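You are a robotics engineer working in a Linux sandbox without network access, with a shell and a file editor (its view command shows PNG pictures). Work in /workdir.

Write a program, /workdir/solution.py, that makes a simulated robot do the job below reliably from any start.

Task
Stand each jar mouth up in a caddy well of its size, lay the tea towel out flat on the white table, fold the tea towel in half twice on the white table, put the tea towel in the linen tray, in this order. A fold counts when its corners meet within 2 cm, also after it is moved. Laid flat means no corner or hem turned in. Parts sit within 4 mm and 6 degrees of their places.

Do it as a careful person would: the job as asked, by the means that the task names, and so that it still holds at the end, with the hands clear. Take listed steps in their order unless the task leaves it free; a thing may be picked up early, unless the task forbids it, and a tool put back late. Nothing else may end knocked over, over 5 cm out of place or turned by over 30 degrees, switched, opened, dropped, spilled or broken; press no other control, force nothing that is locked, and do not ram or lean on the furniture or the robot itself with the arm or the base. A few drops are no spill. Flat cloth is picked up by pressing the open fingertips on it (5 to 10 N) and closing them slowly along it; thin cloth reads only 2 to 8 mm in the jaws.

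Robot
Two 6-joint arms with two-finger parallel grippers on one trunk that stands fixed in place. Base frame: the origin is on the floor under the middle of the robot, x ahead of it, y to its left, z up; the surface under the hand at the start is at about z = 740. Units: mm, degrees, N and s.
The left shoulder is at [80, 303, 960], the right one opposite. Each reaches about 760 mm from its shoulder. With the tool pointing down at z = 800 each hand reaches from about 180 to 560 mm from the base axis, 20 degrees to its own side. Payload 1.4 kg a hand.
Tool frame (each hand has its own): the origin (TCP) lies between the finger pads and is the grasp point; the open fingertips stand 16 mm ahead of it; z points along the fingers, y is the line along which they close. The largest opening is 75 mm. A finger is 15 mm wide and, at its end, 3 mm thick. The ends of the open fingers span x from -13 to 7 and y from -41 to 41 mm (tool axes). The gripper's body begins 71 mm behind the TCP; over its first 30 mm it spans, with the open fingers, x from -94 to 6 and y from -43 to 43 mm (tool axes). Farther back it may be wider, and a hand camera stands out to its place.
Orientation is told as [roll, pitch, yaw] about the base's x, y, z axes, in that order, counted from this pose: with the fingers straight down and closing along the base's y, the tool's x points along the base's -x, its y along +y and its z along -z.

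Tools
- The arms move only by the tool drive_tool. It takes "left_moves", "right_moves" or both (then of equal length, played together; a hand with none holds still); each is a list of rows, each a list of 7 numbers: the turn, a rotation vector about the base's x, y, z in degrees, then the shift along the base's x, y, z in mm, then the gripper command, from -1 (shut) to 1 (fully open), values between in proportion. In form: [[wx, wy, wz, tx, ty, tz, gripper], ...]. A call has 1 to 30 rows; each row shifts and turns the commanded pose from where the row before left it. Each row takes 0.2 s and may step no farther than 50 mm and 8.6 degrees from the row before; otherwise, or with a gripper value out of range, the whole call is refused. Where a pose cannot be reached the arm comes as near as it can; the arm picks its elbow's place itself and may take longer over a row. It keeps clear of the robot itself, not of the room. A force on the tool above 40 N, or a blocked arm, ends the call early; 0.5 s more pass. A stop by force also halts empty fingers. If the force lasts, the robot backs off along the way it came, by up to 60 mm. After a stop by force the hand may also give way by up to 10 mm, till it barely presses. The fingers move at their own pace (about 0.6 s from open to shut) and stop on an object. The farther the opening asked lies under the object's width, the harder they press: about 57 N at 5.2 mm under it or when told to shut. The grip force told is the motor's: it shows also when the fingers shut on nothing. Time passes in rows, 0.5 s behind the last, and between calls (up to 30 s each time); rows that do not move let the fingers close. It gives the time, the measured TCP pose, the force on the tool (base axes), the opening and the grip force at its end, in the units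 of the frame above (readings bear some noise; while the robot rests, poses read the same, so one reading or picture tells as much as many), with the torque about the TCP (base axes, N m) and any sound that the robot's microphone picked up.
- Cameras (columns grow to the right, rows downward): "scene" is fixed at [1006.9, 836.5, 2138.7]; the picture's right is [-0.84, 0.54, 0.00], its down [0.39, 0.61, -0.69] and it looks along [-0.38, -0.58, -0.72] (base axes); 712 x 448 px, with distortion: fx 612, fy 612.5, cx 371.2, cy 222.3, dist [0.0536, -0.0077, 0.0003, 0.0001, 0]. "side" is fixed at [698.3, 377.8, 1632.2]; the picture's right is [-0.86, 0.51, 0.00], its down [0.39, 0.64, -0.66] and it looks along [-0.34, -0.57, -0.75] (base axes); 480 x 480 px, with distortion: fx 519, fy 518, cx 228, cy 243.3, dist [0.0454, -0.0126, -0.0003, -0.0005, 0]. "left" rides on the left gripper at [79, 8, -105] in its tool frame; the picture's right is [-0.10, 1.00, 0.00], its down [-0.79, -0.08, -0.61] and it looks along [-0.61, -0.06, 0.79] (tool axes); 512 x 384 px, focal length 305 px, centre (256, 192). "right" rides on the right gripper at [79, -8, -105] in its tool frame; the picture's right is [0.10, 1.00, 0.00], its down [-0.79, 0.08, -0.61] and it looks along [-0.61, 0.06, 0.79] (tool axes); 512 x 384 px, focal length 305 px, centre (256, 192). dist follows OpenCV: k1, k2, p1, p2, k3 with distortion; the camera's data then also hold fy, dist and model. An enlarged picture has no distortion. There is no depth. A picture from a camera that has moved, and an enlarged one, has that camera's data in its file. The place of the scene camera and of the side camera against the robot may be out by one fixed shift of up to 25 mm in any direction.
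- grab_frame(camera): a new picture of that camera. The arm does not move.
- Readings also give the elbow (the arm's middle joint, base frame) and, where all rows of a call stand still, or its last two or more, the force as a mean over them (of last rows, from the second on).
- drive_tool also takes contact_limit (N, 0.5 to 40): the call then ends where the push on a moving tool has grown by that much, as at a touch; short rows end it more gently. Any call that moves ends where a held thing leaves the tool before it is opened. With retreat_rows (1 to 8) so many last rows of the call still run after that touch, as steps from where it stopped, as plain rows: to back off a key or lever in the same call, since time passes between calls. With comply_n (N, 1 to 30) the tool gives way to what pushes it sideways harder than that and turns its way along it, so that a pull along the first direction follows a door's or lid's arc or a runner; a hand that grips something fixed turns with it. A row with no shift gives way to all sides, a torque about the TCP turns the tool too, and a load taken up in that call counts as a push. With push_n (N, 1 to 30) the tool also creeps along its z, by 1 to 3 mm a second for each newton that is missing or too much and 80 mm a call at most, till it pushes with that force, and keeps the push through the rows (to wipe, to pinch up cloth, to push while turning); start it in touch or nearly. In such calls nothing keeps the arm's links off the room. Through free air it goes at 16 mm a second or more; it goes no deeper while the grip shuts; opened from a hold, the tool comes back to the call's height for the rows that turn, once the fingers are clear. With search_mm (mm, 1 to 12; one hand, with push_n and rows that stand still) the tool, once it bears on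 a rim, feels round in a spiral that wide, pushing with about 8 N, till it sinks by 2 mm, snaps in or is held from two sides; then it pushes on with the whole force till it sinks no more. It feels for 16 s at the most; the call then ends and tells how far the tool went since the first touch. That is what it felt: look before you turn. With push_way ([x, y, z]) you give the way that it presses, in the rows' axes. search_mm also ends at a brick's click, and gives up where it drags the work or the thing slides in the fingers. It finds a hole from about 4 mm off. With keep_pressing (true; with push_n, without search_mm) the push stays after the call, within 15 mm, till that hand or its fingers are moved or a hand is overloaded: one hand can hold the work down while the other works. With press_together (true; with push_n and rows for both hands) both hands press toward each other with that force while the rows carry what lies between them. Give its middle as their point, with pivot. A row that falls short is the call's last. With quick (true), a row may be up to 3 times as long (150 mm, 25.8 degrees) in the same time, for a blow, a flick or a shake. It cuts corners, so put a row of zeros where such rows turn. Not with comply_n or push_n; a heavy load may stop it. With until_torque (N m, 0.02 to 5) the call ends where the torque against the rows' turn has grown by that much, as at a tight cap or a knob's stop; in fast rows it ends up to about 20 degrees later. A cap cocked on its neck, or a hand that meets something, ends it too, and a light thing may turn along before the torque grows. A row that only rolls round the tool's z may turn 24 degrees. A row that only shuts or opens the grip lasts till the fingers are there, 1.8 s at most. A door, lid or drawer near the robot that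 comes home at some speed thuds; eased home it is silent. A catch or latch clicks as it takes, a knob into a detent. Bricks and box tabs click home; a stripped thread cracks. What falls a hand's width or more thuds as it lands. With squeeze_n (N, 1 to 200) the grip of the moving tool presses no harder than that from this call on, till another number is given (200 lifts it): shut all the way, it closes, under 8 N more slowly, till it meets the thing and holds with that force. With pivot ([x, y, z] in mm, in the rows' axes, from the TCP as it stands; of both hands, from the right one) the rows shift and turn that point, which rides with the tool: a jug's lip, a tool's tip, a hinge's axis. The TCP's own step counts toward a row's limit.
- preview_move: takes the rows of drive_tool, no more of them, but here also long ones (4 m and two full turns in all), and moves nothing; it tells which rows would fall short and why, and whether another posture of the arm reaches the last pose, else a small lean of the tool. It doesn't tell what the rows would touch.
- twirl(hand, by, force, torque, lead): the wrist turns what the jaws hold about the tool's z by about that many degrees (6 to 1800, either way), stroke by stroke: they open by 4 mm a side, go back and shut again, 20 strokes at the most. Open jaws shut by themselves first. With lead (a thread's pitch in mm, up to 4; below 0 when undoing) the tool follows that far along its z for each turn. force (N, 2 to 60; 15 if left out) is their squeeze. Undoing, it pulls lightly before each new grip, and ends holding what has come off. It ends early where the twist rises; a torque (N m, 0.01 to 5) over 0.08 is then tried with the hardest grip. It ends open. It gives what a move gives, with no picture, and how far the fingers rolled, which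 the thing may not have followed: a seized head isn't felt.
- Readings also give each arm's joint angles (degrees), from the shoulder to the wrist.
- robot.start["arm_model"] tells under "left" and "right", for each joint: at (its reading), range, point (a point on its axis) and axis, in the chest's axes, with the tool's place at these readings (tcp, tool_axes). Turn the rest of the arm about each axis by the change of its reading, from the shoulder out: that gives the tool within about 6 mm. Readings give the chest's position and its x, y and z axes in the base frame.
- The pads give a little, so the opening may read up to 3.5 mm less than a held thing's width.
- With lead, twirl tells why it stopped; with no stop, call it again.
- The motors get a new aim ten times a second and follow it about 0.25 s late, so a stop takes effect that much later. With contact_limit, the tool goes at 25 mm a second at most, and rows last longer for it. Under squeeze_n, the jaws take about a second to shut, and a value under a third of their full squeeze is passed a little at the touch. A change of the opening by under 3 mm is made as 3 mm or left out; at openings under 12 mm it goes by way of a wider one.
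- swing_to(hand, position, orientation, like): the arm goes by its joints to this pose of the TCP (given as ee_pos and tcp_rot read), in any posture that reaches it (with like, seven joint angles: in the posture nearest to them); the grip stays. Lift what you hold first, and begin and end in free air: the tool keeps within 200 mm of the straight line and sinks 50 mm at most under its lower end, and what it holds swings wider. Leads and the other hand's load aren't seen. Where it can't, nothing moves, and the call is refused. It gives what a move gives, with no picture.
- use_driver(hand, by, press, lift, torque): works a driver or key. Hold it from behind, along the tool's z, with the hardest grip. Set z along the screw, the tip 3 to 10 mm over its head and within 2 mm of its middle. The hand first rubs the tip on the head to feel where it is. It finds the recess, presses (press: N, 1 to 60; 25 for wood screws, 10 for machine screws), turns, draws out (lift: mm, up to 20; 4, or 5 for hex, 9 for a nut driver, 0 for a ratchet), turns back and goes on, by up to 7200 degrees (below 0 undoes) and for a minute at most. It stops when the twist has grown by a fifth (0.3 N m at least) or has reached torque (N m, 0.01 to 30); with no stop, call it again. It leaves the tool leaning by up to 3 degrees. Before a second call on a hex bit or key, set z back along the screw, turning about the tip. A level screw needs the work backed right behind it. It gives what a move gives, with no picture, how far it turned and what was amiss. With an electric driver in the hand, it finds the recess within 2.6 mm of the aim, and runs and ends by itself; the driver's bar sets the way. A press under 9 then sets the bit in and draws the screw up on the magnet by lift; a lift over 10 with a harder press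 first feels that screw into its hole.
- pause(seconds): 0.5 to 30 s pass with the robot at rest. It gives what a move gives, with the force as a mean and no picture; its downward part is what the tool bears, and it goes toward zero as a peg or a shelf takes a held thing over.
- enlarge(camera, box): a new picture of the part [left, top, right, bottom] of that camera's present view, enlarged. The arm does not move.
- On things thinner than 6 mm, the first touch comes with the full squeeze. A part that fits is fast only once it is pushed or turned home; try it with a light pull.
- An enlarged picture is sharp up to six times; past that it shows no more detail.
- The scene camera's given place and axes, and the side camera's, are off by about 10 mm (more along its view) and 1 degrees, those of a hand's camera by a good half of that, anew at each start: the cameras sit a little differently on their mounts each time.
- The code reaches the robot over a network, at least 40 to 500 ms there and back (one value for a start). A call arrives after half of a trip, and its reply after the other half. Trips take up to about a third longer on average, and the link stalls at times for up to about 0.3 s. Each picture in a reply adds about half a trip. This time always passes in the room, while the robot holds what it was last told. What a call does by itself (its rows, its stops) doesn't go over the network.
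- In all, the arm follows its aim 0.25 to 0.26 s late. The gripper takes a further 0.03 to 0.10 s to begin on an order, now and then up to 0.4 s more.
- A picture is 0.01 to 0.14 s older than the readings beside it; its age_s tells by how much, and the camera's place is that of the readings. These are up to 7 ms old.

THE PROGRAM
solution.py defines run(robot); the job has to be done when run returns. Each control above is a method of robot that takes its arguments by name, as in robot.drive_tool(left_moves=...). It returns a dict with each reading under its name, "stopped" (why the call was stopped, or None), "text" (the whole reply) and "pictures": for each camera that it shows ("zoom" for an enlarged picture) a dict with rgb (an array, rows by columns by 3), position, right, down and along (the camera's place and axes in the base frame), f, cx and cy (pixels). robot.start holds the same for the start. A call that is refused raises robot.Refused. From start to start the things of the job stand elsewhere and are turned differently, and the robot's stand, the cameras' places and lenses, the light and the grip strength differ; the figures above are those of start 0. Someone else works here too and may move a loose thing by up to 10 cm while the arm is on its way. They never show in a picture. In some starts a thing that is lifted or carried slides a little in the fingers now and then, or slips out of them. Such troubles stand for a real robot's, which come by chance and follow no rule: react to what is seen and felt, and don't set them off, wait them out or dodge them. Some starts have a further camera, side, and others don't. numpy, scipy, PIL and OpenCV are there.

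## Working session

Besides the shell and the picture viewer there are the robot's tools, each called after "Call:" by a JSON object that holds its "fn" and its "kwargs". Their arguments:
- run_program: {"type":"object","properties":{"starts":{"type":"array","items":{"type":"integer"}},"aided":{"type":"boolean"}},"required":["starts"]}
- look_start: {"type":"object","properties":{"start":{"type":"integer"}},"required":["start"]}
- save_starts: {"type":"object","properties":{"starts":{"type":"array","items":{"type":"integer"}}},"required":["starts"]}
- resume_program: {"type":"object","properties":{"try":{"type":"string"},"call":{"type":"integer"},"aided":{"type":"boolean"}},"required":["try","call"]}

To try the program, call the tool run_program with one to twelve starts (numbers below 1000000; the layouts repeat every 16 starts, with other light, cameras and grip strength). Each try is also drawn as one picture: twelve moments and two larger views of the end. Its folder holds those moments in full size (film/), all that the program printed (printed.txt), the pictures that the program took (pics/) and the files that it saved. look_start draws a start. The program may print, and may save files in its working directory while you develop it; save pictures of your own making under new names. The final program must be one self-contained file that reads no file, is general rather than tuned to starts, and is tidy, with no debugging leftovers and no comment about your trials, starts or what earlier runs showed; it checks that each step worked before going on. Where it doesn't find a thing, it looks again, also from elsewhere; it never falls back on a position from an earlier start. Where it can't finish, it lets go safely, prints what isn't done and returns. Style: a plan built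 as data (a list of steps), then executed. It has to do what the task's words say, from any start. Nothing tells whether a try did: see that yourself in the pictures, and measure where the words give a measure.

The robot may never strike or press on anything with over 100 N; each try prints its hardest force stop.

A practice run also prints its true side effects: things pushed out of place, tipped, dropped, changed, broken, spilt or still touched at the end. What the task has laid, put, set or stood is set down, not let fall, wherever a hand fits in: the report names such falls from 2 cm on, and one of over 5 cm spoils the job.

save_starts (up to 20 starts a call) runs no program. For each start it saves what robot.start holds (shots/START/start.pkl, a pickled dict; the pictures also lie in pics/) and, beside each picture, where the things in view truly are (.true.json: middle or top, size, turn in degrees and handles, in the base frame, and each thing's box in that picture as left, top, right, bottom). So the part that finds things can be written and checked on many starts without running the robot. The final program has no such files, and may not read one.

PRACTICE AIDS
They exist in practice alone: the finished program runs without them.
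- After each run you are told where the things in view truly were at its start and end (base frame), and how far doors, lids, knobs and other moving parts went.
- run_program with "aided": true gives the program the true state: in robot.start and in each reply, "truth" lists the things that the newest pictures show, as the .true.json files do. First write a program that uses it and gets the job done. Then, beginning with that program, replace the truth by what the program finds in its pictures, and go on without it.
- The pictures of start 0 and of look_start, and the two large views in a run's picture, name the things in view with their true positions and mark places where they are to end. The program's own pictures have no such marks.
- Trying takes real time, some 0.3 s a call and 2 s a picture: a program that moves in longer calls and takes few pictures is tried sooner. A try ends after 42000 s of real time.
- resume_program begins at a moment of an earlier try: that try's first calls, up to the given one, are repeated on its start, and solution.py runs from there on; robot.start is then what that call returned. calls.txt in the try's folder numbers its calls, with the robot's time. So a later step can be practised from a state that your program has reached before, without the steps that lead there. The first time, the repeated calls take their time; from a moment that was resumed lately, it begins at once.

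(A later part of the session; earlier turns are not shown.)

```bash
cd /workdir; grep -n "def towel_truth" -A8 dev/*.py | cut -c1-240 | head -30; grep -n "def truth_map" -A8 dev/*.py | cut -c1-240 | head -12; grep -n "def restore" -A10 dev/*.py | cut -c1-240 | head -14; cat build.py; ls -la runs/026_start1/log.pk; sed -n 318,327p runs/026_start1/calls.txt | cut -c1-150; ls shots | head -30; ls runs/052_start1/pics/*.png | wc -l
```

```text
dev/tw.py:1:def towel_truth(st,robot):
dev/tw.py-2-    t=robot.known['tea towel']; f=truth_map(st,robot)
dev/tw.py-3-    return np.array([f(c) for c in t['own_corners']])
dev/tw.py-4-def draw_towel(st,tw,name,true=None,haul=None):
dev/tw.py-5-    g=Grid(tw.middle,280,1.25); im=np.dstack([g.merge(tw.views,CLOTH_Z,lambda c:c[...,k]) for k in (2,1,0)])
dev/tw.py-6-    im=np.ascontiguousarray(np.clip(im*1.1,0,255).astype(np.uint8)); P=lambda p:tuple(g.to_cells(p).round().astype(int).tolist())
dev/tw.py-7-    for p in tw.outline: cv2.circle(im,P(p),0,(0,255,255),1)
dev/tw.py-8-    for a,b,al in [(h.start,h.end,h.alignment) for h in tw.hems()]:
dev/tw.py-9-        cv2.line(im,P(a),P(b),(0,200,0) if al>.4 else (0,0,255),1); cv2.putText(im,'%.0f %.2f'%(norm(b-a),al),P((a+b)/2-left_of(unit(b-a))*25-[40,0,0]),0,.45,(0,0,0),1)
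dev/jr.py:1:def truth_map(st,robot):
dev/jr.py-2-    tt=[t for t in robot.known.values() if t['name']=='white table'][0]; T=Landmark.table([*tt['top'][:2],tt['yaw']*DEG])
dev/jr.py-3-    return lambda p: st.room.table.to_room(T.to_own(np.array(p,float)))
dev/jr.py-4-def jar_truth(robot,st,m):
dev/jr.py-5-    f=truth_map(st,robot); js=robot.thing('washed'); c=robot.known['jar caddy']
dev/jr.py-6-    if not js: return None
dev/jr.py-7-    t=min(js,key=lambda t:norm(f(t['centre'])-m.arm.pose[0])); C=Landmark.caddy([*c['centre'][:2],(c['yaw']+90)*DEG])
dev/jr.py-8-    return ((C.to_own(np.array(t['centre']))-[WELL_PLACES[m.well or 0],0,m.kind.height/2+774])@C.axes.T).round(),t['tilt'],c['centre'][:2],c['yaw']
dev/jr.py-9-def trace_jars(robot,st):
dev/tw.py:22:def restore(robot,path):
dev/tw.py-23-    import types
dev/tw.py-24-    m=types.ModuleType('sol'); sys.modules['sol']=m; m.__dict__.update({k:v for k,v in globals().items() if isinstance(v,type)})
dev/tw.py-25-    st,known=pickle.load(open(path,'rb')); st.rig.robot=robot; robot.known={**known,**robot.known}; return st
dev/tw.py-26-def film_hauls(robot,st,name='hauls.png'):
dev/tw.py-27-    """hand pictures after pinch, carry, release of each haul; also saves the state"""
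dev/tw.py-28-    rows=[]
dev/tw.py-29-    def shots(h): return [cv2.resize(st.look(st.cameras[a.name]).rgb[0:280,86:426,::-1],(262,216)) if a in h.paths else np.zeros((216,262,3),np.uint8) for a in st.arms]
dev/tw.py-30-    def out():
dev/tw.py-31-        cv2.imwrite(name,np.vstack([np.hstack(r+[0*r[0]]*(6-len(r))) for r in rows]))
dev/tw.py-32-    def pinched(r,h):
import glob,sys
s=''.join(open(f).read() for f in sorted(glob.glob('/workdir/src/*.py'))).rstrip()+'\n'
open('/workdir/dev/sol.py','w').write(s)
if len(sys.argv)>1:
    s+='\n\n'+''.join(open('/workdir/dev/'+f+'.py').read() for f in ('harness','jr','tw','kit','kit2','kit3'))+open('/workdir/dev/'+sys.argv[1]).read()
open('/workdir/solution.py','w').write(s)
compile(s,'solution.py','exec'); print(len(s.split('\n')),'lines')
318 656.0 s grab_frame
319 656.3 s grab_frame
320 662.0 s drive_tool
321 662.2 s grab_frame
322 665.6 s drive_tool
323 665.8 s grab_frame
324 666.0 s enlarge
325 666.4 s enlarge
326 680.9 s drive_tool
327 686.0 s drive_tool
0
1
10
11
12
13
14
15
2
3
4
5
6
7
8
9
10ls: cannot access 'runs/026_start1/log.pk': No such file or directory
```

```bash
cd /workdir; ls runs/*/log.pk | tr '\n' ' '; python3 -c "
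import cv2,numpy as np
a=cv2.imread('runs/026_start1/t325.png'); b=cv2.imread('runs/052_start1/pics/418_right.png'); c=cv2.imread('runs/052_start1/pics/426_right.png'); print(a.shape,b.shape)
h=450; r=lambda x:cv2.resize(x,(int(x.shape[1]*h/x.shape[0]),h))
cv2.imwrite('view/a.png',np.hstack([r(a),r(b),r(c)]))"
```

```text
runs/006_start0/log.pk runs/006_start1/log.pk runs/006_start10/log.pk runs/006_start11/log.pk runs/006_start13/log.pk runs/006_start15/log.pk runs/006_start2/log.pk runs/006_start3/log.pk runs/006_start4/log.pk runs/006_start5/log.pk runs/006_start6/log.pk runs/006_start8/log.pk runs/007_start12/log.pk runs/007_start13/log.pk runs/007_start14/log.pk runs/007_start2/log.pk runs/007_start7/log.pk runs/007_start9/log.pk runs/008_start11/log.pk runs/008_start12/log.pk runs/008_start13/log.pk runs/008_start14/log.pk runs/008_start2/log.pk runs/008_start7/log.pk runs/009_start0/log.pk runs/009_start1/log.pk runs/009_start10/log.pk runs/009_start11/log.pk runs/009_start15/log.pk runs/009_start2/log.pk runs/009_start3/log.pk runs/009_start4/log.pk runs/009_start5/log.pk runs/009_start6/log.pk runs/009_start8/log.pk runs/009_start9/log.pk runs/010_start0/log.pk runs/010_start1/log.pk runs/010_start11/log.pk runs/010_start12/log.pk runs/010_start2/log.pk runs/010_start5/log.pk runs/010_start6/log.pk runs/010_start7/log.pk runs/010_start8/log.pk runs/010_start9/log.pk runs/011_start9/log.pk runs/012_start9/log.pk runs/013_start9/log.pk runs/014_start9/log.pk runs/015_start9/log.pk runs/016_start9/log.pk runs/017_start9/log.pk runs/018_start9/log.pk runs/019_start0/log.pk runs/019_start5/log.pk runs/019_start7/log.pk runs/020_start4/log.pk runs/021_start4/log.pk runs/022_start4/log.pk runs/023_start4/log.pk runs/024_start4/log.pk runs/025_start4/log.pk runs/027_start1/log.pk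 runs/028_start1/log.pk runs/029_start1/log.pk runs/030_start1/log.pk runs/031_start1/log.pk runs/032_start1/log.pk runs/033_start1/log.pk runs/034_start1/log.pk runs/035_start1/log.pk runs/036_start1/log.pk runs/037_start1/log.pk runs/038_start1/log.pk runs/039_start1/log.pk runs/040_start1/log.pk runs/041_start1/log.pk runs/042_start1/log.pk runs/044_start1/log.pk runs/045_start1/log.pk runs/046_start1/log.pk runs/047_start1/log.pk runs/048_start1/log.pk runs/049_start1/log.pk runs/050_start1/log.pk runs/051_start1/log.pk runs/052_start1/log.pk (449, 449, 3) (384, 512, 3)
```

View /workdir/view/a.png

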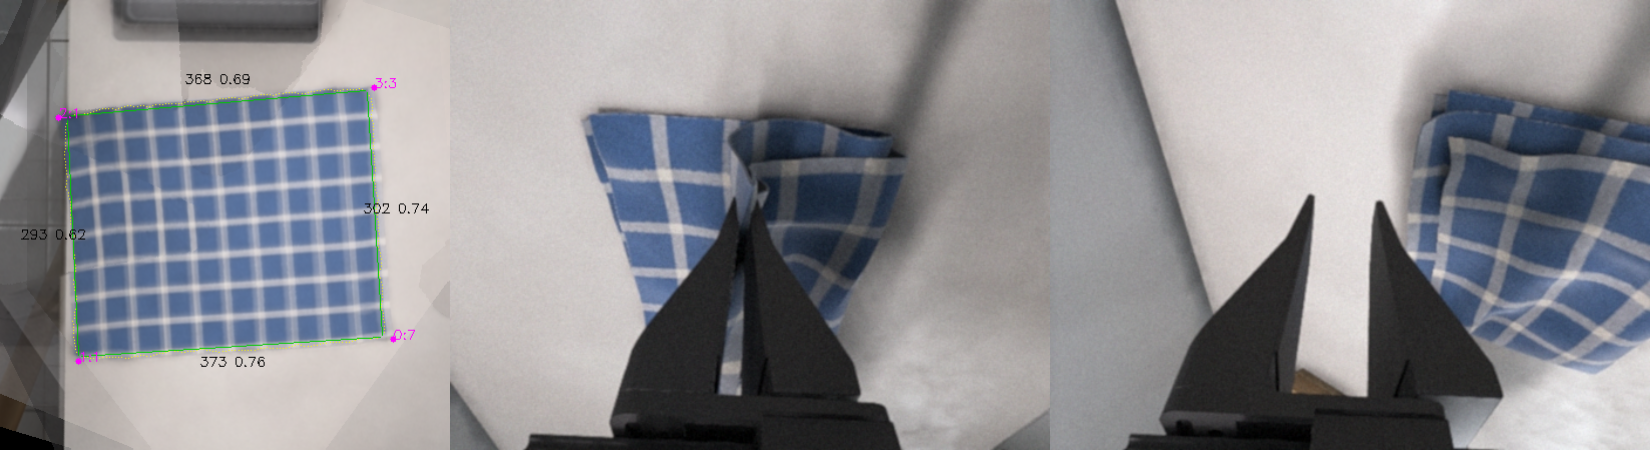

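```bash
cd /workdir/dev; cat > t44.py <<'E'
"""rectified views in the towel's own frame"""
import sys; from lg import *
import sol; from sol import *
sys.modules['__main__'].__dict__.update({k:v for k,v in sol.__dict__.items() if isinstance(v,type)})
exec(open('jr.py').read()); exec(open('tw.py').read())
st,known=pickle.load(open('/workdir/runs/026_start1/t325.pk','rb'))
V=logviews('027_start1',st)
class R: pass
R.known=known; c=towel_truth(st,R); print(c, known['tea towel'])
ims=[]
for i,v in list(V.items())[:4]:
    u,w=np.meshgrid(np.arange(-20,409,.8)/388,np.arange(-20,331,.8)/310)
    P=(1-w[...,None])*((1-u[...,None])*c[0]+u[...,None]*c[1])+w[...,None]*((1-u[...,None])*c[3]+u[...,None]*c[2])
    im=sample(v.rgb,v.project(at_height(P,742.)),0); cv2.rectangle(im,(25,25),(25+485,25+387),(255,0,0),1); ims.append(im[...,::-1]); print(i,v.camera.name)
cv2.imwrite('../view/a.png',np.vstack([np.hstack(ims[:2]),np.hstack(ims[2:4])]))
E
python3 t44.py
```

```text
[[ 662.8   149.23  747.  ]
 [ 270.44  176.41  741.  ]
 [ 246.17 -126.91  741.  ]
 [ 639.65 -164.08  743.  ]] {'name': 'tea towel', 'centre': [453.0, -1.0, 741.0], 'corners': [[242.0, -133.0, 741.0], [635.0, -175.0, 743.0], [662.0, 138.0, 747.0], [270.0, 170.0, 741.0]], 'top_z': 749.0, 'own_corners': [[662.0, 138.0, 747.0], [270.0, 170.0, 741.0], [242.0, -133.0, 741.0], [635.0, -175.0, 743.0]], 'lies_open': 0.99}
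2 left
4 right
5 scene
6 side
```

View /workdir/view/a.png

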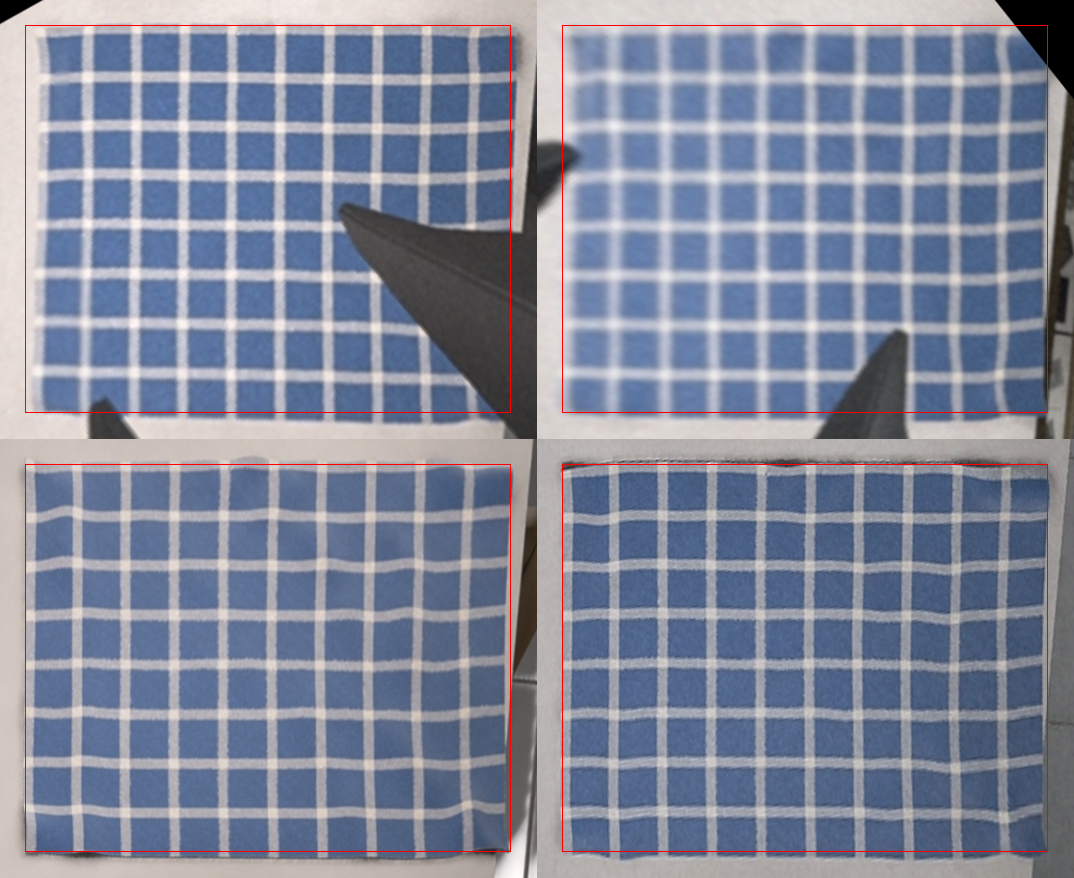

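```bash
cd /workdir; cat dev/ed.py; sed -n 70,80p src/40*.py; python3 -c "import cv2; print(cv2.__version__)"; cat dev/fake.py | head -60; grep -n "def show_haul" -A4 dev/tw.py | cut -c1-250; sed -n 32,60p dev/tw.py | cut -c1-250
```

```text
def sub(p,*pairs):
    p='/workdir/src/'+p.removeprefix('src/') if not p.startswith('/') else p; s=open(p).read()
    for a,b in pairs:
        assert s.count(a)==1,(p,a,s.count(a)); s=s.replace(a,b)
    open(p,'w').write(s)
def between(p,start,end,new):
    """replace from `start` up to (not including) `end` (None: to the end)"""
    p='/workdir/src/'+p.removeprefix('src/') if not p.startswith('/') else p; s=open(p).read()
    assert s.count(start)==1,(p,start,s.count(start)); i=s.index(start); j=s.index(end,i+1) if end else len(s)
    open(p,'w').write(s[:i]+new+s[j:])
        return (self.map(view, view.unhidden(), z) > 0.9) & (view.depth(at_height(self.points, z)) > 50)

    def merge(self, views, z, feature):
        """The mean of a feature of the mapped pictures; steep views count most."""
        total = weight = 0.0
        for view in views:
            scale = self.cell * view.focal / max(view.position[2] - z, 200)
            colours = self.map(view, blur(view.rgb, max(0.6, 0.25 * scale)), z)
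            steepness = unit(view.position - at_height(self.points, z))[..., 2]
            share = np.float32(cv2.erode(np.uint8(self.shown(view, z)), disc(2)) * steepness)
            total, weight = total + share * feature(colours), weight + share
4.12.0
"""Smoke test: a kinematic stand-in robot that draws only the caddy."""
import sys,os,runpy,pickle,numpy as np,cv2
sys.path.insert(0,'/workdir/dev'); import sol,truth,t14
from scipy.spatial.transform import Rotation
class R:
    class Refused(Exception): pass
    def __init__(s,n):
        s.start=pickle.load(open(f'/workdir/shots/{n}/start.pkl','rb')); s.start['truth']=truth.things(n); s.r={k:v for k,v in s.start.items() if k!='pictures'}
        s.arms={h:sol.Arm(h,s.r) for h in('left','right')}; s.pose={h:a.forward(a.read) for h,a in s.arms.items()}
        if len(sys.argv)>2: s.pose={a.name:a.forward(a.aim) for a in pickle.load(open('/workdir/'+sys.argv[2],'rb'))[0].arms}
        s.room=t14.fake_station(n).room; s.r['text']=''
        c=s.start['truth'][0]; s.cad=sol.Landmark.caddy([*c['centre'][:2],np.radians(c['yaw']+90)])
    def drive_tool(s,**k):
        for h in s.arms:
            p,R_=s.pose[h]
            for row in k.get(h+'_moves',[]):
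                assert np.linalg.norm(row[:3])<=8.6 and np.linalg.norm(row[3:6])<=50,row
                p=p+row[3:6]; R_=sol.from_rotvec(np.radians(row[:3]))@R_; s.r[h+'_width']=(row[6]+1)*37.5; s.r['time']+=.2
            s.r[h+'_width']=max(s.r[h+'_width'],2)
            for j in s.room.jars:
                if abs(s.r[h+'_width']-(2*j.kind.radius-14))<.1: s.r[h+'_width']=2*j.kind.radius-1
            s.pose[h]=p,R_; s.r[h+'_ee_pos']=p; s.r[h+'_tcp_rot']=Rotation.from_matrix(R_@np.diag([-1,1,-1])).as_euler('xyz',degrees=True)
        return dict(s.r)
    def enlarge(s,camera,box=None):
        P=dict(s.start['pictures'][camera]); H,W=P['rgb'].shape[:2]; P.pop('dist',0)
        if camera in s.arms:
            p,R_=s.pose[camera]; a,b=sol.CAMERA_MOUNT[camera]; P['position']=p+R_@a; P['right'],P['down'],P['along']=(R_@b).T
        if box:
            z=min(W/(box[2]-box[0]),H/(box[3]-box[1])); P['f']*=z; P['cx']=W/2+(P['cx']-(box[0]+box[2])/2)*z; P['cy']=H/2+(P['cy']-(box[1]+box[3])/2)*z
        im=np.full((H,W,3),120,np.uint8)
        def poly(X,c):
            d=(X-P['position'])@np.array([P['right'],P['down'],P['along']]).T
            if d[:,2].min()>10: cv2.fillPoly(im,[((d[:,:2]/d[:,2:]*P['f']+[P['cx']-.5,P['cy']-.5])*16).astype(np.int32)],c,cv2.LINE_AA,4)
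        def line(X,c,w):
            d=(X-P['position'])@np.array([P['right'],P['down'],P['along']]).T
            if d[:,2].min()>10: cv2.polylines(im,[((d[:,:2]/d[:,2:]*P['f']+[P['cx']-.5,P['cy']-.5])*16).astype(np.int32)],True,c,max(1,int(w*P['f']/d[:,2].mean())),cv2.LINE_AA,4)
        for u in np.linspace(-465,465,7)[:-1]:
            for v in np.linspace(-290,290,5)[:-1]: poly(s.room.table.to_room(np.array([[u,v,740],[u+155,v,740],[u+155,v+145,740],[u,v+145,740]])),(210,210,210))
        line(s.room.tray.corners-[0,0,10],(60,60,60),12)
        TW=sol.Landmark([*(s.room.table.middle[:2]-[80,-60]),1.6],np.array([150.,190]),741,[]); poly(TW.corners,(80,105,140))
        for u in np.arange(-150,170,48):
            line(TW.to_room(np.array([[u*.8,-190,741],[u*.8,190,741.]])),(200,200,200),6); line(TW.to_room(np.array([[-150,u,741],[150,u,741.]])),(200,200,200),6)
        poly(s.cad.corners,(210,160,90))
        for j in s.room.jars:
            for z,r in j.kind.rings: line(j.foot+sol.at_height(r*sol.heading(np.arange(0,6.28,.2)),z),(90,90,90),.7)
        for X in s.cad.outlines[0].points.reshape(4,-1,3): poly(s.cad.to_room(X),(90,70,40))
        P['rgb']=im; return {'pictures':{('zoom' if box else camera):P},'stopped':None}
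    grab_frame=enlarge
    def swing_to(s,**k): return dict(s.r)
    pause=swing_to
os.makedirs('/tmp/fake_start'+sys.argv[1],exist_ok=True); os.chdir('/tmp/fake_start'+sys.argv[1])
G=runpy.run_path('/workdir/solution.py'); G['FRICTION_LAG'][:]=1e-6; G['FRICTION_PER_LOAD'][:]=0; G['SAG_PER_LOAD'][:]=0; G['GEAR_PLAY'][:]=0; g=G['run'].__globals__; mj=g['measure_jar']; g['measure_jar']=lambda v,k,f,a,*sp:(mj(v,k,f,a,*sp) and f,a,.5); mc=g['measure_caddy']; g['measure_caddy']=lambda *a:(mc(*a)[0],.5); g['Towel'].has_moved=lambda *a:False; G['run'](R(int(sys.argv[1])))
15:def show_haul(h):
16-    return 'c%.1f gap%.0f '%(h.cost,min(h.mutual_gap,999))+' '.join('%s %s>%s'%(p.arm.name[0],p.track[0,:2].astype(int),p.track[-1,:2].astype(int)) for p in h.pulls)
17-def trace_see(robot,st):
18-    def seen(tw,*a,**k):
19-        c=towel_truth(st,robot); tw.tag='t%03d'%robot.n; draw_towel(st,tw,tw.tag+'.png',c); q=tw.corners; st.last_towel=tw
    def pinched(r,h):
        rows.append(shots(h)); out(); draw_towel(st,st.last_towel,st.last_towel.tag+'h.png',towel_truth(st,robot),h); return show_haul(h),[(p.arm.width,p.arm.grip_force,(p.arm.tip-p.track[0]).round()) for p in h.pulls]
    def carried(r,h):
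        rows[-1]+=shots(h); out(); return [(p.arm.width,(p.arm.tip-p.track[-1]).round()) for p in h.pulls],towel_truth(st,robot).round().astype(int).tolist()
    def released(r,h):
        rows[-1]+=shots(h); out(); return towel_truth(st,robot).round().astype(int).tolist(),robot.known['tea towel'].get('lies_open')
    trace('pinch',pinched,Haul); trace('carry',carried,Haul); trace('release',released,Haul)
    trace('follow',lambda r,rig,paths,*a,**k:[(a.name[0],(a.tip-a.tip_at(p[-1])).round(1),float(a.force[2])) for a,p in paths.items()] if k.get('press') else ...,Rig)
    trace('send',lambda r,rig,aims,op=None:... if op is None else [(a.name[0],a.width,a.grip_force) for a in aims],Rig)
    trace('advance',lambda r,h,a,b,*s,**k:(round(h.span(b)),round(norm(st.arms[0].tip-st.arms[1].tip)),[x.width for x in st.arms]) if len(h.paths)>1 and a==b else ...,Haul)
def slow_film(robot,st,h,name,cam='scene'):
    """runs a haul point by point with a picture from a fixed camera at each"""
    pts=np.vstack([p.track for p in h.pulls]+[st.last_towel.outline]); ims=[]
    def shot():
        v=st.look(st.cameras[cam],surroundings(pts,25)); a=list(h.paths)[0]; w=st.look(st.cameras[a.name])
        im=np.zeros((640,400,3),np.uint8); k=min(400/v.rgb.shape[1],340/v.rgb.shape[0]); x=cv2.resize(v.rgb,None,fx=k,fy=k,interpolation=cv2.INTER_AREA); im[:x.shape[0],:x.shape[1]]=x[:340,:400]; im[340:]=cv2.resize(w.rgb,(400,300))
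        ims.append(im[...,::-1]); r=ims+[0*im]*(-len(ims)%4); cv2.imwrite(name,np.vstack([np.hstack(r[i:i+4]) for i in range(0,len(r),4)])); say('   ',a.tip.round(),towel_truth(st,robot).round().astype(int).tolist())
    h.approach(); h.pinch(); n=len(h.pulls[0].track); last=SUBSTEPS+1
    for k in ([2,3,4,5,6,7] if n==7 else [2,3,5,8,9,11]):
        h.advance(last+1,k*SUBSTEPS); last=k*SUBSTEPS; shot()
    h.rig.set_jaws(dict.fromkeys(h.paths,h.kind.opening)); shot(); h.release(); shot()
```

```bash
cd /workdir; cat > /tmp/e.py <<'E'
import sys; sys.path.insert(0,'/workdir/dev'); from ed import *
f='70_towel_see.py'
sub(f,("OUTLINE_STEP = 4.0\n","OUTLINE_STEP = 4.0\nCHECK, STRIPE = 39.3, 8.6\n"),
('''class Towel:
    """The towel's outline''','''@dataclass
class Patch:
    """The part of the uppermost cloth round a spot, which counts from a corner along its two hems.

    The check ends in a pale stripe at those hems that face the way `pale`, and in blue at the others.
    """
    corner: np.ndarray
    hems: np.ndarray
    pale: np.ndarray
    spot: tuple = (26, 26)

    def locate(self, view, reach=15):
        """How well a view shows the check near there (1 at best), and by how much it lies off."""
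        steps = np.arange(-48.0 - reach, 49 + reach)
        own = np.stack(np.meshgrid(steps, steps), axis=-1) + self.spot
        is_stripe = -own * np.sign(self.hems @ self.pale) % CHECK < STRIPE
        check = blur(np.where(is_stripe, 0.3, 1).prod(axis=-1) * (own > 0).all(axis=-1), 1.2)
        inner = np.s_[reach:-reach, reach:-reach]
        pixels = view.project(self.corner + own[inner] @ self.hems)
        shown = np.float32(sample(view.unhidden(), pixels, 0) > 0.9)
        if (shown * check[inner]).sum() < 500:
            return 0.0, np.zeros(3)
        shade = np.log(sample(blur(view.rgb, 0.6), pixels, 0) + 12)
        match = np.nan_to_num(cv2.matchTemplate(check, shade[..., 2] - shade[..., 0], cv2.TM_CCOEFF_NORMED, mask=shown), posinf=0)
        return match.max(), (reach - np.array(np.unravel_index(match.argmax(), match.shape))[::-1]) @ self.hems


class Towel:
    """The towel's outline'''),
('''    def tips(self):''','''    def corner_patches(self, pale, z=CLOTH_Z):
        sides = np.roll(self.corners, -1, axis=0) - self.corners
        ways = unit(sides - np.roll(sides, 2, axis=0))
        return [Patch(at_height(corner, z), np.array([ways[i], -ways[i - 1]]), pale) for i, corner in enumerate(self.corners)]

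    def pale_way(self):
        """The way from the flat towel's middle to the corner at which its two pale hems meet."""
        return max(unit(self.corners - self.middle), key=lambda pale: sum(
            patch.locate(view)[0] for patch in self.corner_patches(pale) for view in self.views))

    def tips(self):'''))
f='72_towel_haul.py'
sub(f,
('''    press with `force`, and stay open by `bulk` at least when they have caught enough.
''','''    press with `force`, the outer finger lower by the angle `cant`, and stay open by `bulk` at least
    when they have caught enough.
'''),
("FIRST_FOLD_PINCH = Pinch(opening=46, lead=0, strictness=6, within=2.5, drop=13, drag=120)","MIDDLE_PINCH = Pinch(opening=42, lead=0, strictness=6, within=2.5, drop=13, drag=120, force=7)"),
("SECOND_FOLD_PINCH = Pinch(opening=56, lead=0, strictness=12, within=2.5, drop=15, drag=140, force=12, bulk=3)","DOUBLE_HEM_PINCH = Pinch(opening=64, lead=32, strictness=12, within=2.5, drop=15, force=6, bulk=3, cant=7 * DEG)"),
('''is wanted at each point.
''','''is wanted at each point.
    `marks` are the patches of cloth by which the hand's camera checks the first and the last point.
'''),
("    kind: Pinch = None\n","    marks: tuple = ()\n"),
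("self.rig.other(pull.arm), pull.kind or self.kind","self.rig.other(pull.arm), self.kind"),
('''    def approach(self, towel):''','''    @property
    def turn(self):
        """The angle by which the haul turns the towel."""
        if len(self.pulls) == 1:
            return self.pulls[0].outward[-1] - self.pulls[0].outward[0]
        line = bearing(self.pulls[0].track - self.pulls[1].track)
        return line[-1] - line[0]

    def sight(self, arm, mark, reach=15):
        """How far a patch of cloth lies from its expected place, as far as a hand's camera can tell."""
        match, shift = mark.locate(self.station.look(self.station.cameras[arm.name]), reach)
        return shift * (match > 0.6)

    def approach(self, towel):'''),
('''            raise Trouble("the tea towel has been moved")
''','''            raise Trouble("the tea towel has been moved")
        for pull in self.pulls:
            if pull.marks:
                self.paths[pull.arm] = self.shifted(pull.arm, slice(None), self.sight(pull.arm, pull.marks[0]))
'''),
('''    def release(self):
        self.rig.set_jaws(dict.fromkeys(self.paths, self.kind.opening))
        self.rig.follow({arm: path[-2 * SUBSTEPS:] for arm, path in self.paths.items()}, speed=0.4)
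''','''    def release(self, opening=None):
        self.rig.set_jaws(dict.fromkeys(self.paths, opening or self.kind.opening))
        self.rig.follow({arm: path[-2 * SUBSTEPS:] for arm, path in self.paths.items()}, speed=0.35)
'''),
('''class Slide(Haul):''','''class Turnover(Haul):
    """Lays one end of the towel on the other. The first hand has the open corner and sets the place."""

    def press(self, arms, force):
        super().press(arms, force)
        arm = self.pulls[0].arm
        if arm in arms:
            self.miss = at_height(arm.tip - arm.tip_at(self.paths[arm][SUBSTEPS]), 0.0)

    def carry(self):
        pull, way = self.pulls[0], -heading(self.pulls[0].outward[0])
        top, look, last = (TOP + 1) * SUBSTEPS, (TOP + 3) * SUBSTEPS, -2 * SUBSTEPS - 1
        self.advance(2 * SUBSTEPS, top, speed=0.4)
        self.stretch(top, top + SUBSTEPS)
        self.advance(top + SUBSTEPS, look, speed=0.4)
        goal = pull.track[-1] + self.sight(pull.arm, pull.marks[1], 26) + self.miss - 2 * way * (self.miss @ way)
        shift = at_height(goal - pull.arm.tip_at(self.paths[pull.arm][last]), 0.0)
        for arm, path in self.paths.items():
            path[look:] = self.shifted(arm, slice(look, None), shift)
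        self.advance(look, last, speed=0.3)
        self.rig.settle({pull.arm: self.paths[pull.arm][last]}, within=2.5, tries=2)

    def release(self):
        """The fingers open only a little, so that they comb the gathered hem forward as they leave."""
        super().release(opening=24.0)


class Slide(Haul):'''),
('''        haul = (Slide if kind is RESTING_TOUCH else Haul)(station, pulls, kind, *rest)''',
 '''        haul = (Slide if kind is RESTING_TOUCH else Turnover if kind is DOUBLE_HEM_PINCH else Haul)(station, pulls, kind, *rest)'''),
("def best_haul(station, options, enough=3):","def best_haul(station, options, enough=3):"))
f='74_towel_steps.py'
sub(f,
("GRIP_ALONG, GRIP_INWARD, CREASE_ROLL, SLIDE_LAG = 31.0, 13.0, 3.0, 7 * DEG","GRIP_ALONG, GRIP_INWARD, CREASE_ROLL, SLIDE_LAG = 31.0, 13.0, 2.5, 7 * DEG\nHEM_GATHERED, HEM_GAIN, COMB = 48.0, 22.0, (30.0, 12.0)"),
("def working_cost(room, arms, points, hook=None):","def working_cost(room, arms, points):"),
('''        best_line = np.pi / 2 - 0.7 * bearing(middle)
        if hook is not None:
            best_line += 30 * DEG * arms[hook].side
            cost += 3 * np.exp((60 - room.free_space(middle + 265 * unit(points[hook] - middle) + 110 * UP)) / 15)
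''','''        best_line = np.pi / 2 - 0.7 * bearing(middle)
'''),
("kind, span=None, hook=None):","kind, span=None):"),
('''    is_fold = kind in (FIRST_FOLD_PINCH, SECOND_FOLD_PINCH)
    hang = np.hypot(size[1], size[0] / 2 * (len(grips) == 1)) - (18 if is_fold else GRIP_INWARD)''',
'''    hang = np.hypot(size[1], size[0] / 2 * (len(grips) == 1)) - (18 if kind is MIDDLE_PINCH else GRIP_INWARD)'''),
("for y in sides], hook).sum","for y in sides]).sum"),
('''        if kind is SECOND_FOLD_PINCH:
            cost += towing_cost(room, ends[..., 0, :], ends[..., 0, :] - ends[..., 1, :])
        elif kind is not FIRST_FOLD_PINCH and''','''        if kind is not MIDDLE_PINCH and'''),
("working_cost(room, arms, grips, hook)","working_cost(room, arms, grips)"))
between(f,"def folds(station, towel, kind):","    for placing, goal, axes in best_places(room, outline, facing, cost_of, 10):",'''def folds(station, towel, pale):
    """Ways to halve the flat towel: lifted by its middle line and pulled taut, it hangs and lies down folded."""
    options, sides = [], side_lengths(towel.corners)
    for side in np.argsort(sides)[:2]:
        first, second, third, fourth = np.roll(towel.corners, -side, axis=0)
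        ends = np.array([first + fourth, second + third]) / 2
        along = unit(ends[1] - ends[0])
        inwards, across = np.array([along, -along]), left_of(along)
        grips = ends + 18 * inwards + CREASE_ROLL * across
        marks = [Patch(at_height(end - 5 * CHECK * across, CLOTH_Z), np.array([across, inward]), pale, (5 * CHECK, 26))
                 for end, inward in zip(ends, inwards)]
        for option in lays(station, grips, [across] * 2, along, (sides[side], sides[side - 1] / 2), MIDDLE_PINCH, sides[side] - 14):
            for pull, mark in zip(option[1], marks):
                pull.marks = (mark,)
            options.append(option)
    return options


def arc_track(start, end, drop):
    angles = np.array([0, 12, 35, 62, 90, 118, 142, 163, 180]) * DEG
    heights = 0.36 * norm(end - start) * np.sin(angles) + drop * angles / np.pi
    return start + np.outer((1 - np.cos(angles)) / 2, end - start) + np.outer(heights, UP)


def turnovers(station, towel, pale, closed_side):
    """Ways to take one end of the halved towel over onto the other, by its open and its closed corner."""
    options, kind = [], DOUBLE_HEM_PINCH
    for side in np.argsort(side_lengths(towel.corners))[:2]:
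        corners = np.roll(towel.corners, -side, axis=0)
        near, far = corners[[[0, 1], [3, 2]]][:, np.argsort(corners[:2] @ closed_side)]
        way = unit((far - near).sum(axis=0))
        inward = left_of(way) * np.sign(left_of(way) @ closed_side)
        insets = np.outer([16, -24], inward)
        tracks = [arc_track(start + HEM_GATHERED * way, end - (HEM_GATHERED + HEM_GAIN) * way, kind.drop)
                  for start, end in zip(near + insets, far + insets)]
        tracks[1][TOP + 1:] += 14 * inward
        mark = Patch(at_height(near[0], CLOTH_Z + 2), np.array([way, inward]), pale)
        marks = [(mark, Patch(at_height(far[0], CLOTH_Z + 2), np.array([-way, inward]), pale, (16, 26))),
                 (replace(mark, spot=(26, TOWEL_LENGTH / 2 - 65)),)]
        for arms in itertools.permutations(station.arms):
            pulls = [Pull(arm, track, np.full(len(track), bearing(-way)), COMB[0] * way + COMB[1] * UP, its_marks)
                     for arm, track, its_marks in zip(arms, tracks, marks)]
            crossing = np.exp(5 * inward @ unit(arms[0].base - arms[1].base))
            options.append((working_cost(station.room, arms, [track[[0, -1]] for track in tracks]).sum() + crossing, pulls, kind, True))
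    return options


def slides(station, towel, reach):
    """Ways to slide and turn the towel to where both hands can work at its long sides, `reach` either way of their middles."""
    room, options, sides = station.room, [], np.roll(towel.corners, -1, axis=0) - towel.corners
    middle, facing, shares = towel.corners.mean(axis=0), bearing(max(sides, key=norm)), np.linspace(0, 1, 6)
    half = np.array([norm(sides).max(), norm(sides).min()]) / 2
    outline = rectangle_outline(half, 0, 40, None, 0).points

    def cost_of(placed):
        spots = [placed([(-reach, y), (reach, y)]) for y in (half[1] - 20, 20 - half[1])]
        return 2 * np.min([working_cost(room, arms, spots).sum(axis=-1) for arms in itertools.permutations(station.arms)], axis=0)

''')
between(f,"class TowelWork:","    def spread(self):",'''class TowelWork:
    """The steps with the towel. After each haul it is looked at anew.

    `pale` is the way that the pale hems of its uppermost layer face, `creases` those of its creases.
    """

    def __init__(self, station):
        self.station, self.held = station, np.zeros((0, 3))
        self.pale, self.creases = np.zeros(3), []

    @cached_property
    def towel(self):
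        return see_towel(self.station, self.station.room.towel)

    def haul(self, choices):
        """Carries out the best haul from the first list of ways that has a feasible one."""
        station, towel = self.station, self.towel
        haul = next(filter(None, (best_haul(station, options) for options in choices)), None)
        del self.towel
        if not haul:
            raise Trouble("the tea towel is out of reach")
        self.held, station.room.towel = np.zeros((0, 3)), table_points(station.room.table)[:, :2]
        try:
            haul.run(towel)
        except Trouble:
            station.let_go()
            return
        self.held = at_height([pull.track[-1] for pull in haul.pulls], TABLE_Z)
        tracks = [pull.track[:: len(pull.track) - 1] if haul.kind.drag == 0 else pull.track[TOP + 2:] for pull in haul.pulls]
        station.room.towel = surroundings(np.linspace(tracks[0], tracks[-1], 6), 45)[:, :2]
        self.pale, *self.creases = [self.pale, *self.creases] @ turn_about(2, haul.turn).T
        way = unit(at_height(sum(pull.sweep for pull in haul.pulls), 0.0))
        if haul.kind is MIDDLE_PINCH:
            self.creases = [way]
        elif haul.kind is DOUBLE_HEM_PINCH:
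            self.pale, self.creases = -self.pale, [self.creases[0], -way]

''')
between(f,"    def fold(self, kind, before, after):","    def stow(self):",'''    def fold(self, before, after, ways, reach):
        """Folds the towel in one of the `ways`; where it lies awkwardly for that, it is slid round first."""
        for attempt in range(4):
            if before.fits(self.towel):
                options = ways()
                easy = [option for option in options if option[0] < 9 * (1 + attempt)]
                self.haul(choice() for choice in (easy.copy, partial(slides, self.station, self.towel, reach), options.copy))
        if not after.fits(self.towel):
            raise Trouble("the corners of the fold do not meet")

    def halve(self):
        def ways():
            self.pale = self.towel.pale_way()
            return folds(self.station, self.towel, self.pale)

        self.fold(FLAT, HALVED, ways, 0.0)

    def quarter(self):
        self.fold(HALVED, QUARTERED, lambda: turnovers(self.station, self.towel, self.pale, self.creases[0]), TOWEL_WIDTH / 2 - HEM_GATHERED)

''')
sub(f,("stowings(station, self.towel, self.leading_side)","stowings(station, self.towel, self.creases[1])"),
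("tracks = [pull.track[:: len(pull.track) - 1] if haul.kind.drag == 0 else pull.track[TOP + 2:] for pull in haul.pulls]","tracks = [pull.track[min(TOP + 2, len(pull.track) - 2):] for pull in haul.pulls]"),
("station.room.towel = surroundings(np.linspace(tracks[0], tracks[-1], 6), 45)[:, :2]","station.room.towel = surroundings(np.linspace(tracks[0], tracks[-1], 6), 70)[:, :2]"))
sub('80_plan.py',("partial(towel.fold, FIRST_FOLD_PINCH, FLAT, HALVED)","towel.halve"),("partial(towel.fold, SECOND_FOLD_PINCH, HALVED, QUARTERED)","towel.quarter"))
E
python3 /tmp/e.py; cat > dev/kit3.py <<'E'
def local(c,way): return ((c-c.mean(0))@np.array([way,left_of(way),UP]).T).round().astype(int).tolist()
def gaps(c):
    d=norm(c[:,None]-c); return [int(round(d[i,j])) for i,j in ((0,1),(3,2),(0,3),(1,2),(0,2),(1,3))]
def state(st):
    c=towel_truth(st,SPY); return (c-[0,0,740]).round().astype(int).tolist(),gaps(c),[(a.width,round(a.grip_force)) for a in st.arms]
def watch_work(st,filming=True):
    """logging around the real code"""
    def seen(tw,*a,**k):
        tw.tag='t%03d'%SPY.n; c=towel_truth(st,SPY) if SPY.truth else None; draw_towel(st,tw,tw.tag+'.png',c); st.last_towel=tw
        return tw.tag,'area %.2f seen %.2f rag %.0f'%(tw.area/TOWEL_AREA,tw.share_seen,tw.raggedness),'sides',side_lengths(tw.corners).round(),'err',SPY.truth and norm(tw.corners[:,None,:2]-c[:,:2]).min(0).round()
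    trace('see_towel',seen)
    trace('best_haul',lambda h,st_,o,*a:(show_haul(h),[k for k,v in globals().items() if v is h.kind],round(min(x[0] for x in o),1)) if h else ...)
    old=Haul.sight
    def sight(h,arm,mark,reach=15):
        v=st.look(st.cameras[arm.name]); m,s=mark.locate(v,reach); c=towel_truth(st,SPY); k=norm(c-mark.corner).argmin()
        say('sight',arm.name,round(float(m),2),s[:2].round(1),'true',(c[np.argsort(norm(c-mark.corner))[:2]]-mark.corner)[:,:2].round().tolist()); return s*(m>.6)
    Haul.sight=sight
    def shot(h,label,fixed=()):
        if filming and h.kind is not RESTING_TOUCH: film(st,surroundings(at_height(np.mean([p.track[-1] for p in h.pulls],0),TABLE_Z),130),[p.arm.name+'!' for p in h.pulls[:1]]+list(fixed),label)
    trace('pinch',lambda r,h:(shot(h,'shut'),[(p.arm.tip-p.arm.tip_at(h.paths[p.arm][SUBSTEPS])).round() for p in h.pulls],state(st))[1:],Haul)
    for C in (Haul,Turnover): trace('carry',lambda r,h:(shot(h,'laid'),[(p.arm.tip-p.arm.tip_at(h.paths[p.arm][-2*SUBSTEPS-1])).round() for p in h.pulls],state(st))[1:],C)
    def done(r,h,t):
        shot(h,'free',['scene']); way=unit(at_height(h.pulls[0].sweep,0.)+1e-6); return state(st),local(towel_truth(st,SPY),way) if h.kind in (DOUBLE_HEM_PINCH,TOWING_PINCH) else ''
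    for C in (Haul,Slide): trace('run',done,C)
    trace('send',lambda r,*a:r or ...,Rig)
E
cat > dev/x_r.py <<'E'
def experiment(robot):
    st=restore(robot,'/workdir/runs/026_start1/t325.pk'); watch_work(st); w=TowelWork(st)
    FLAT.least=(285,365); FLAT.raggedness=20; HALVED.least,HALVED.most,HALVED.raggedness=(170,285),(215,335),25
    QUARTERED.least,QUARTERED.most,QUARTERED.raggedness=(110,140),(200,240),40
    w.halve(); say('pale',w.pale,w.creases); w.quarter(); say('pale',w.pale,w.creases); save(st,'quartered'); w.stow(); tell(st,'end')
E
cat > dev/smoke.sh <<'E'
#!/bin/bash
cd /workdir; cp dev/x_r.py dev/x_smoke2.py; cat >> dev/x_smoke2.py <<F
_k=[0]; _see=see_towel
def see_towel(st,near=None):
    t=_see(st,near); k=_k[0]; _k[0]+=1
    box=lambda m,a,b,ang: at_height(m+np.array([[-a,b],[-a,-b],[a,-b],[a,b]])@turn_about(2,ang*DEG)[:2,:2].T,740.)
    t.corners=[box([455,10],194,155,-5),box([490,10],155,95,90),box([470,-60],155,95,${A:-5}),box([545,-60],80,95,${A:-5}),box(st.room.tray.middle[:2],80,95,90)][min(k,4)]
    t.outline=np.linspace(t.corners,np.roll(t.corners,-1,0),40).swapaxes(0,1).reshape(-1,3); t.middle=t.corners.mean(0); return t
F
python3 build.py x_smoke2.py; timeout 500 python3 dev/fake.py 1 runs/026_start1/t325.pk 2>&1 | tail -5; cat /tmp/fake_start1/out.txt | grep -v "^\[.*\[\[" | tail -${1:-8} | cut -c1-200;  python3 build.py x_r.py
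E
dev/smoke.sh 30
```

```text
3194 lines
[6 3s r1 c2] see_towel ('t006', 'area 0.80 seen 1.00 rag 5', 'sides', array([310., 388., 310., 388.]), 'err', array([205., 159., 156., 114.]))
[6 3s r7 c8] best_haul ('c1.3 gap76 r [ 440 -126]>[ 563 -153] l [464 146]>[563 142]', ['MIDDLE_PINCH'], np.float64(2.0))
[36 64s r9 c9] see_towel ('t036', 'area 0.80 seen 1.00 rag 4', 'sides', array([190., 310., 190., 310.]), 'err', array([162.,  81., 110.,  53.]))
[36 64s r9 c9] pale [-0.78  0.62  0.  ] [array([1., 0., 0.])]
Traceback (most recent call last):
  File "/workdir/solution.py", line 2951, in run
    try: experiment(SPY)
         ~~~~~~~~~~^^^^^
  File "/workdir/solution.py", line 3187, in experiment
    w.halve(); say('pale',w.pale,w.creases); w.quarter(); say('pale',w.pale,w.creases); save(st,'quartered'); w.stow(); tell(st,'end')
                                             ~~~~~~~~~^^
  File "/workdir/solution.py", line 2861, in quarter
    self.fold(HALVED, QUARTERED, lambda: turnovers(self.station, self.towel, self.pale, self.creases[0]), TOWEL_WIDTH / 2 - HEM_GATHERED)
    ~~~~~~~~~^^^^^^^^^^^^^^^^^^^^^^^^^^^^^^^^^^^^^^^^^^^^^^^^^^^^^^^^^^^^^^^^^^^^^^^^^^^^^^^^^^^^^^^^^^^^^^^^^^^^^^^^^^^^^^^^^^^^^^^^^^^^
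  File "/workdir/solution.py", line 2847, in fold
    options = ways()
  File "/workdir/solution.py", line 2861, in <lambda>
    self.fold(HALVED, QUARTERED, lambda: turnovers(self.station, self.towel, self.pale, self.creases[0]), TOWEL_WIDTH / 2 - HEM_GATHERED)
                                         ~~~~~~~~~^^^^^^^^^^^^^^^^^^^^^^^^^^^^^^^^^^^^^^^^^^^^^^^^^^^^^^
  File "/workdir/solution.py", line 2718, in turnovers
    tracks = [arc_track(start + HEM_GATHERED * way, end - (HEM_GATHERED + HEM_GAIN) * way, kind.drop)
              ~~~~~~~~~^^^^^^^^^^^^^^^^^^^^^^^^^^^^^^^^^^^^^^^^^^^^^^^^^^^^^^^^^^^^^^^^^^^^^^^^^^^^^^
TypeError: arc_track() missing 1 required positional argument: 'drop'

[36 64s r9 c9] END maxrss 307
3188 lines
```

```bash
cd /workdir; mkdir -p dev/old; cp dev/kit.py dev/kit2.py dev/old/; head -9 dev/kit.py > /tmp/k; cp /tmp/k dev/kit.py; sed -n '1p' dev/old/kit2.py > dev/kit2.py; sed -n '/^def closeups/,/^    film(st,None/p' dev/old/kit2.py >> dev/kit2.py; tail -2 dev/kit.py | cut -c1-100; dev/smoke.sh 30
```

```text
        cv2.putText(im,f'{label} {c}',(3,14),0,.5,(0,0,220),1); FILM.append(im)
    r=FILM+[0*FILM[0]]*(-len(FILM)%cols); cv2.imwrite(name,np.vstack([np.hstack(r[i:i+cols]) for i i
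3084 lines
[6 3s r1 c2] see_towel ('t006', 'area 0.80 seen 1.00 rag 5', 'sides', array([310., 388., 310., 388.]), 'err', array([205., 159., 156., 114.]))
[6 3s r7 c8] best_haul ('c1.3 gap76 r [ 440 -126]>[ 563 -153] l [464 146]>[563 142]', ['MIDDLE_PINCH'], np.float64(2.0))
[36 64s r9 c9] see_towel ('t036', 'area 0.80 seen 1.00 rag 4', 'sides', array([190., 310., 190., 310.]), 'err', array([162.,  81., 110.,  53.]))
[36 64s r9 c9] pale [-0.78  0.62  0.  ] [array([1., 0., 0.])]
[36 64s r11 c12] best_haul ('c2.8 gap35 l [559  79]>[374 150] r [420 -59]>[513  -3]', ['RESTING_TOUCH'], np.float64(22.4))
[51 103s r12 c13] see_towel ('t051', 'area 0.79 seen 1.00 rag 4', 'sides', array([190., 310., 190., 310.]), 'err', array([131., 152., 142., 101.]))
[51 103s r14 c14] best_haul ('c3.2 gap26 r [ 370 -148]>[ 561 -131] l [357   1]>[547  32]', ['DOUBLE_HEM_PINCH'], np.float64(4.9))
[106 219s r14 c14] pinch TROUBLE the fingers do not catch the towel
[106 219s r14 c14] run TROUBLE the fingers do not catch the towel
[116 229s r15 c16] see_towel ('t116', 'area 0.80 seen 1.00 rag 2', 'sides', array([190., 160., 190., 160.]), 'err', array([ 55.,   6., 105., 106.]))
[116 229s r15 c16] pale [-0.66 -0.75  0.  ] [array([0.05, 1.  , 0.  ])]
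[116 229s r15 c16] SAVED quartered after call 116
Traceback (most recent call last):
  File "/workdir/solution.py", line 2951, in run
    try: experiment(SPY)
         ~~~~~~~~~~^^^^^
  File "/workdir/solution.py", line 3077, in experiment
    w.halve(); say('pale',w.pale,w.creases); w.quarter(); say('pale',w.pale,w.creases); save(st,'quartered'); w.stow(); tell(st,'end')
                                                                                                              ~~~~~~^^
  File "/workdir/solution.py", line 2867, in stow
    self.haul([stowings(station, self.towel, self.creases[1])])
                                             ~~~~~~~~~~~~^^^
IndexError: list index out of range

[120 237s r15 c16] END maxrss 328
3078 lines
```

```bash
cd /workdir; sed -i "s/s.r\[h+'_width'\]=max(s.r\[h+'_width'\],2)/s.r[h+'_width']=max(s.r[h+'_width'],3.2)/" dev/fake.py; cat >> dev/kit.py <<'E'
def tell(st,label,*a): say(label,*a,state(st),SPY.known['tea towel'].get('lies_open'),SPY.known['tea towel'].get('top_z')); return towel_truth(st,SPY)
E
cat dev/kit.py | cut -c1-120 | tail -4; dev/smoke.sh 9
```

```text
            x=v.rgb[0:255,86:426] if c.endswith('!') else v.rgb; x=(255*(v.rgb[85:220,166:346]/255.)**.65).astype(np.uin
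        cv2.putText(im,f'{label} {c}',(3,14),0,.5,(0,0,220),1); FILM.append(im)
    r=FILM+[0*FILM[0]]*(-len(FILM)%cols); cv2.imwrite(name,np.vstack([np.hstack(r[i:i+cols]) for i in range(0,len(r),col
def tell(st,label,*a): say(label,*a,state(st),SPY.known['tea towel'].get('lies_open'),SPY.known['tea towel'].get('top_z'
3085 lines
[36 64s r11 c11] best_haul ('c2.8 gap35 l [559  79]>[374 150] r [420 -59]>[513  -3]', ['RESTING_TOUCH'], np.float64(22.4))
[51 103s r12 c12] see_towel ('t051', 'area 0.79 seen 1.00 rag 4', 'sides', array([190., 310., 190., 310.]), 'err', array([131., 152., 142., 101.]))
[51 103s r13 c14] best_haul ('c3.2 gap26 r [ 370 -148]>[ 561 -131] l [357   1]>[547  32]', ['DOUBLE_HEM_PINCH'], np.float64(4.9))
[93 183s r16 c17] see_towel ('t093', 'area 0.80 seen 1.00 rag 2', 'sides', array([190., 160., 190., 160.]), 'err', array([ 55.,   6., 105., 106.]))
[93 183s r16 c17] pale [ 0.66  0.75 -0.  ] [array([0.05, 1.  , 0.  ]), array([-1.  , -0.09, -0.  ])]
[93 183s r16 c17] SAVED quartered after call 93
[97 192s r18 c18] best_haul ('c0.4 gap999 r [496 -64]>[ 393 -361]', ['TOWING_PINCH'], np.float64(4.4))
[130 237s r20 c21] see_towel ('t130', 'area 0.78 seen 1.00 rag 2', 'sides', array([190., 160., 190., 160.]), 'err', array([277., 145., 226., 406.]))
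[130 237s r20 c21] END maxrss 307
3079 lines
```

Call:
{"fn": "resume_program", "kwargs": {"try": "026_start1", "call": 325, "aided": true}}

```text
start 1: the program ran to its end; ended at 915 s after 117 calls; force stops 4, the hardest at 53 N; side effects: none; picture: runs/053_start1/film.png
truly, at the start (base frame, mm): jar caddy middle [563.0, 397.0, 757.0], turned -108.0 degrees; small washed jar middle [315.0, 358.0, 773.0], turned 122.0 degrees; small washed jar middle [332.0, 94.0, 773.0], turned -70.0 degrees; large washed jar middle [498.0, 188.0, 787.0], turned 0.0 degrees; large washed jar middle [415.0, 139.0, 787.0], turned -31.0 degrees; tea towel middle [500.0, -30.0, 761.0], its own corners [[495.0, -18.0, 745.0], [471.0, -165.0, 755.0], [515.0, -67.0, 799.0], [549.0, 115.0, 741.0]], 24% lying open; white table top [542.0, -35.0, 740.0], turned 90.0 degrees; tray top [442.0, -355.0, 744.0], turned -90.0 degrees; linen tray middle [442.0, -355.0, 752.0], turned -90.0 degrees
truly, at the end (base frame, mm): jar caddy middle [559.0, 400.0, 757.0], turned -108.0 degrees; small washed jar middle [512.0, 415.0, 783.0], turned 52.0 degrees; small washed jar middle [453.0, 433.0, 783.0], turned -5.0 degrees; large washed jar middle [581.0, 392.0, 797.0], turned 5.0 degrees; large washed jar middle [655.0, 369.0, 797.0], turned -1.0 degrees; tea towel middle [377.0, 16.0, 745.0], its own corners [[315.0, -112.0, 741.0], [320.0, -121.0, 743.0], [549.0, 17.0, 746.0], [553.0, 24.0, 744.0]], 43% lying open; white table top [542.0, -35.0, 740.0], turned 90.0 degrees; tray top [442.0, -355.0, 744.0], turned -90.0 degrees; linen tray middle [442.0, -355.0, 752.0], turned -90.0 degrees
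```

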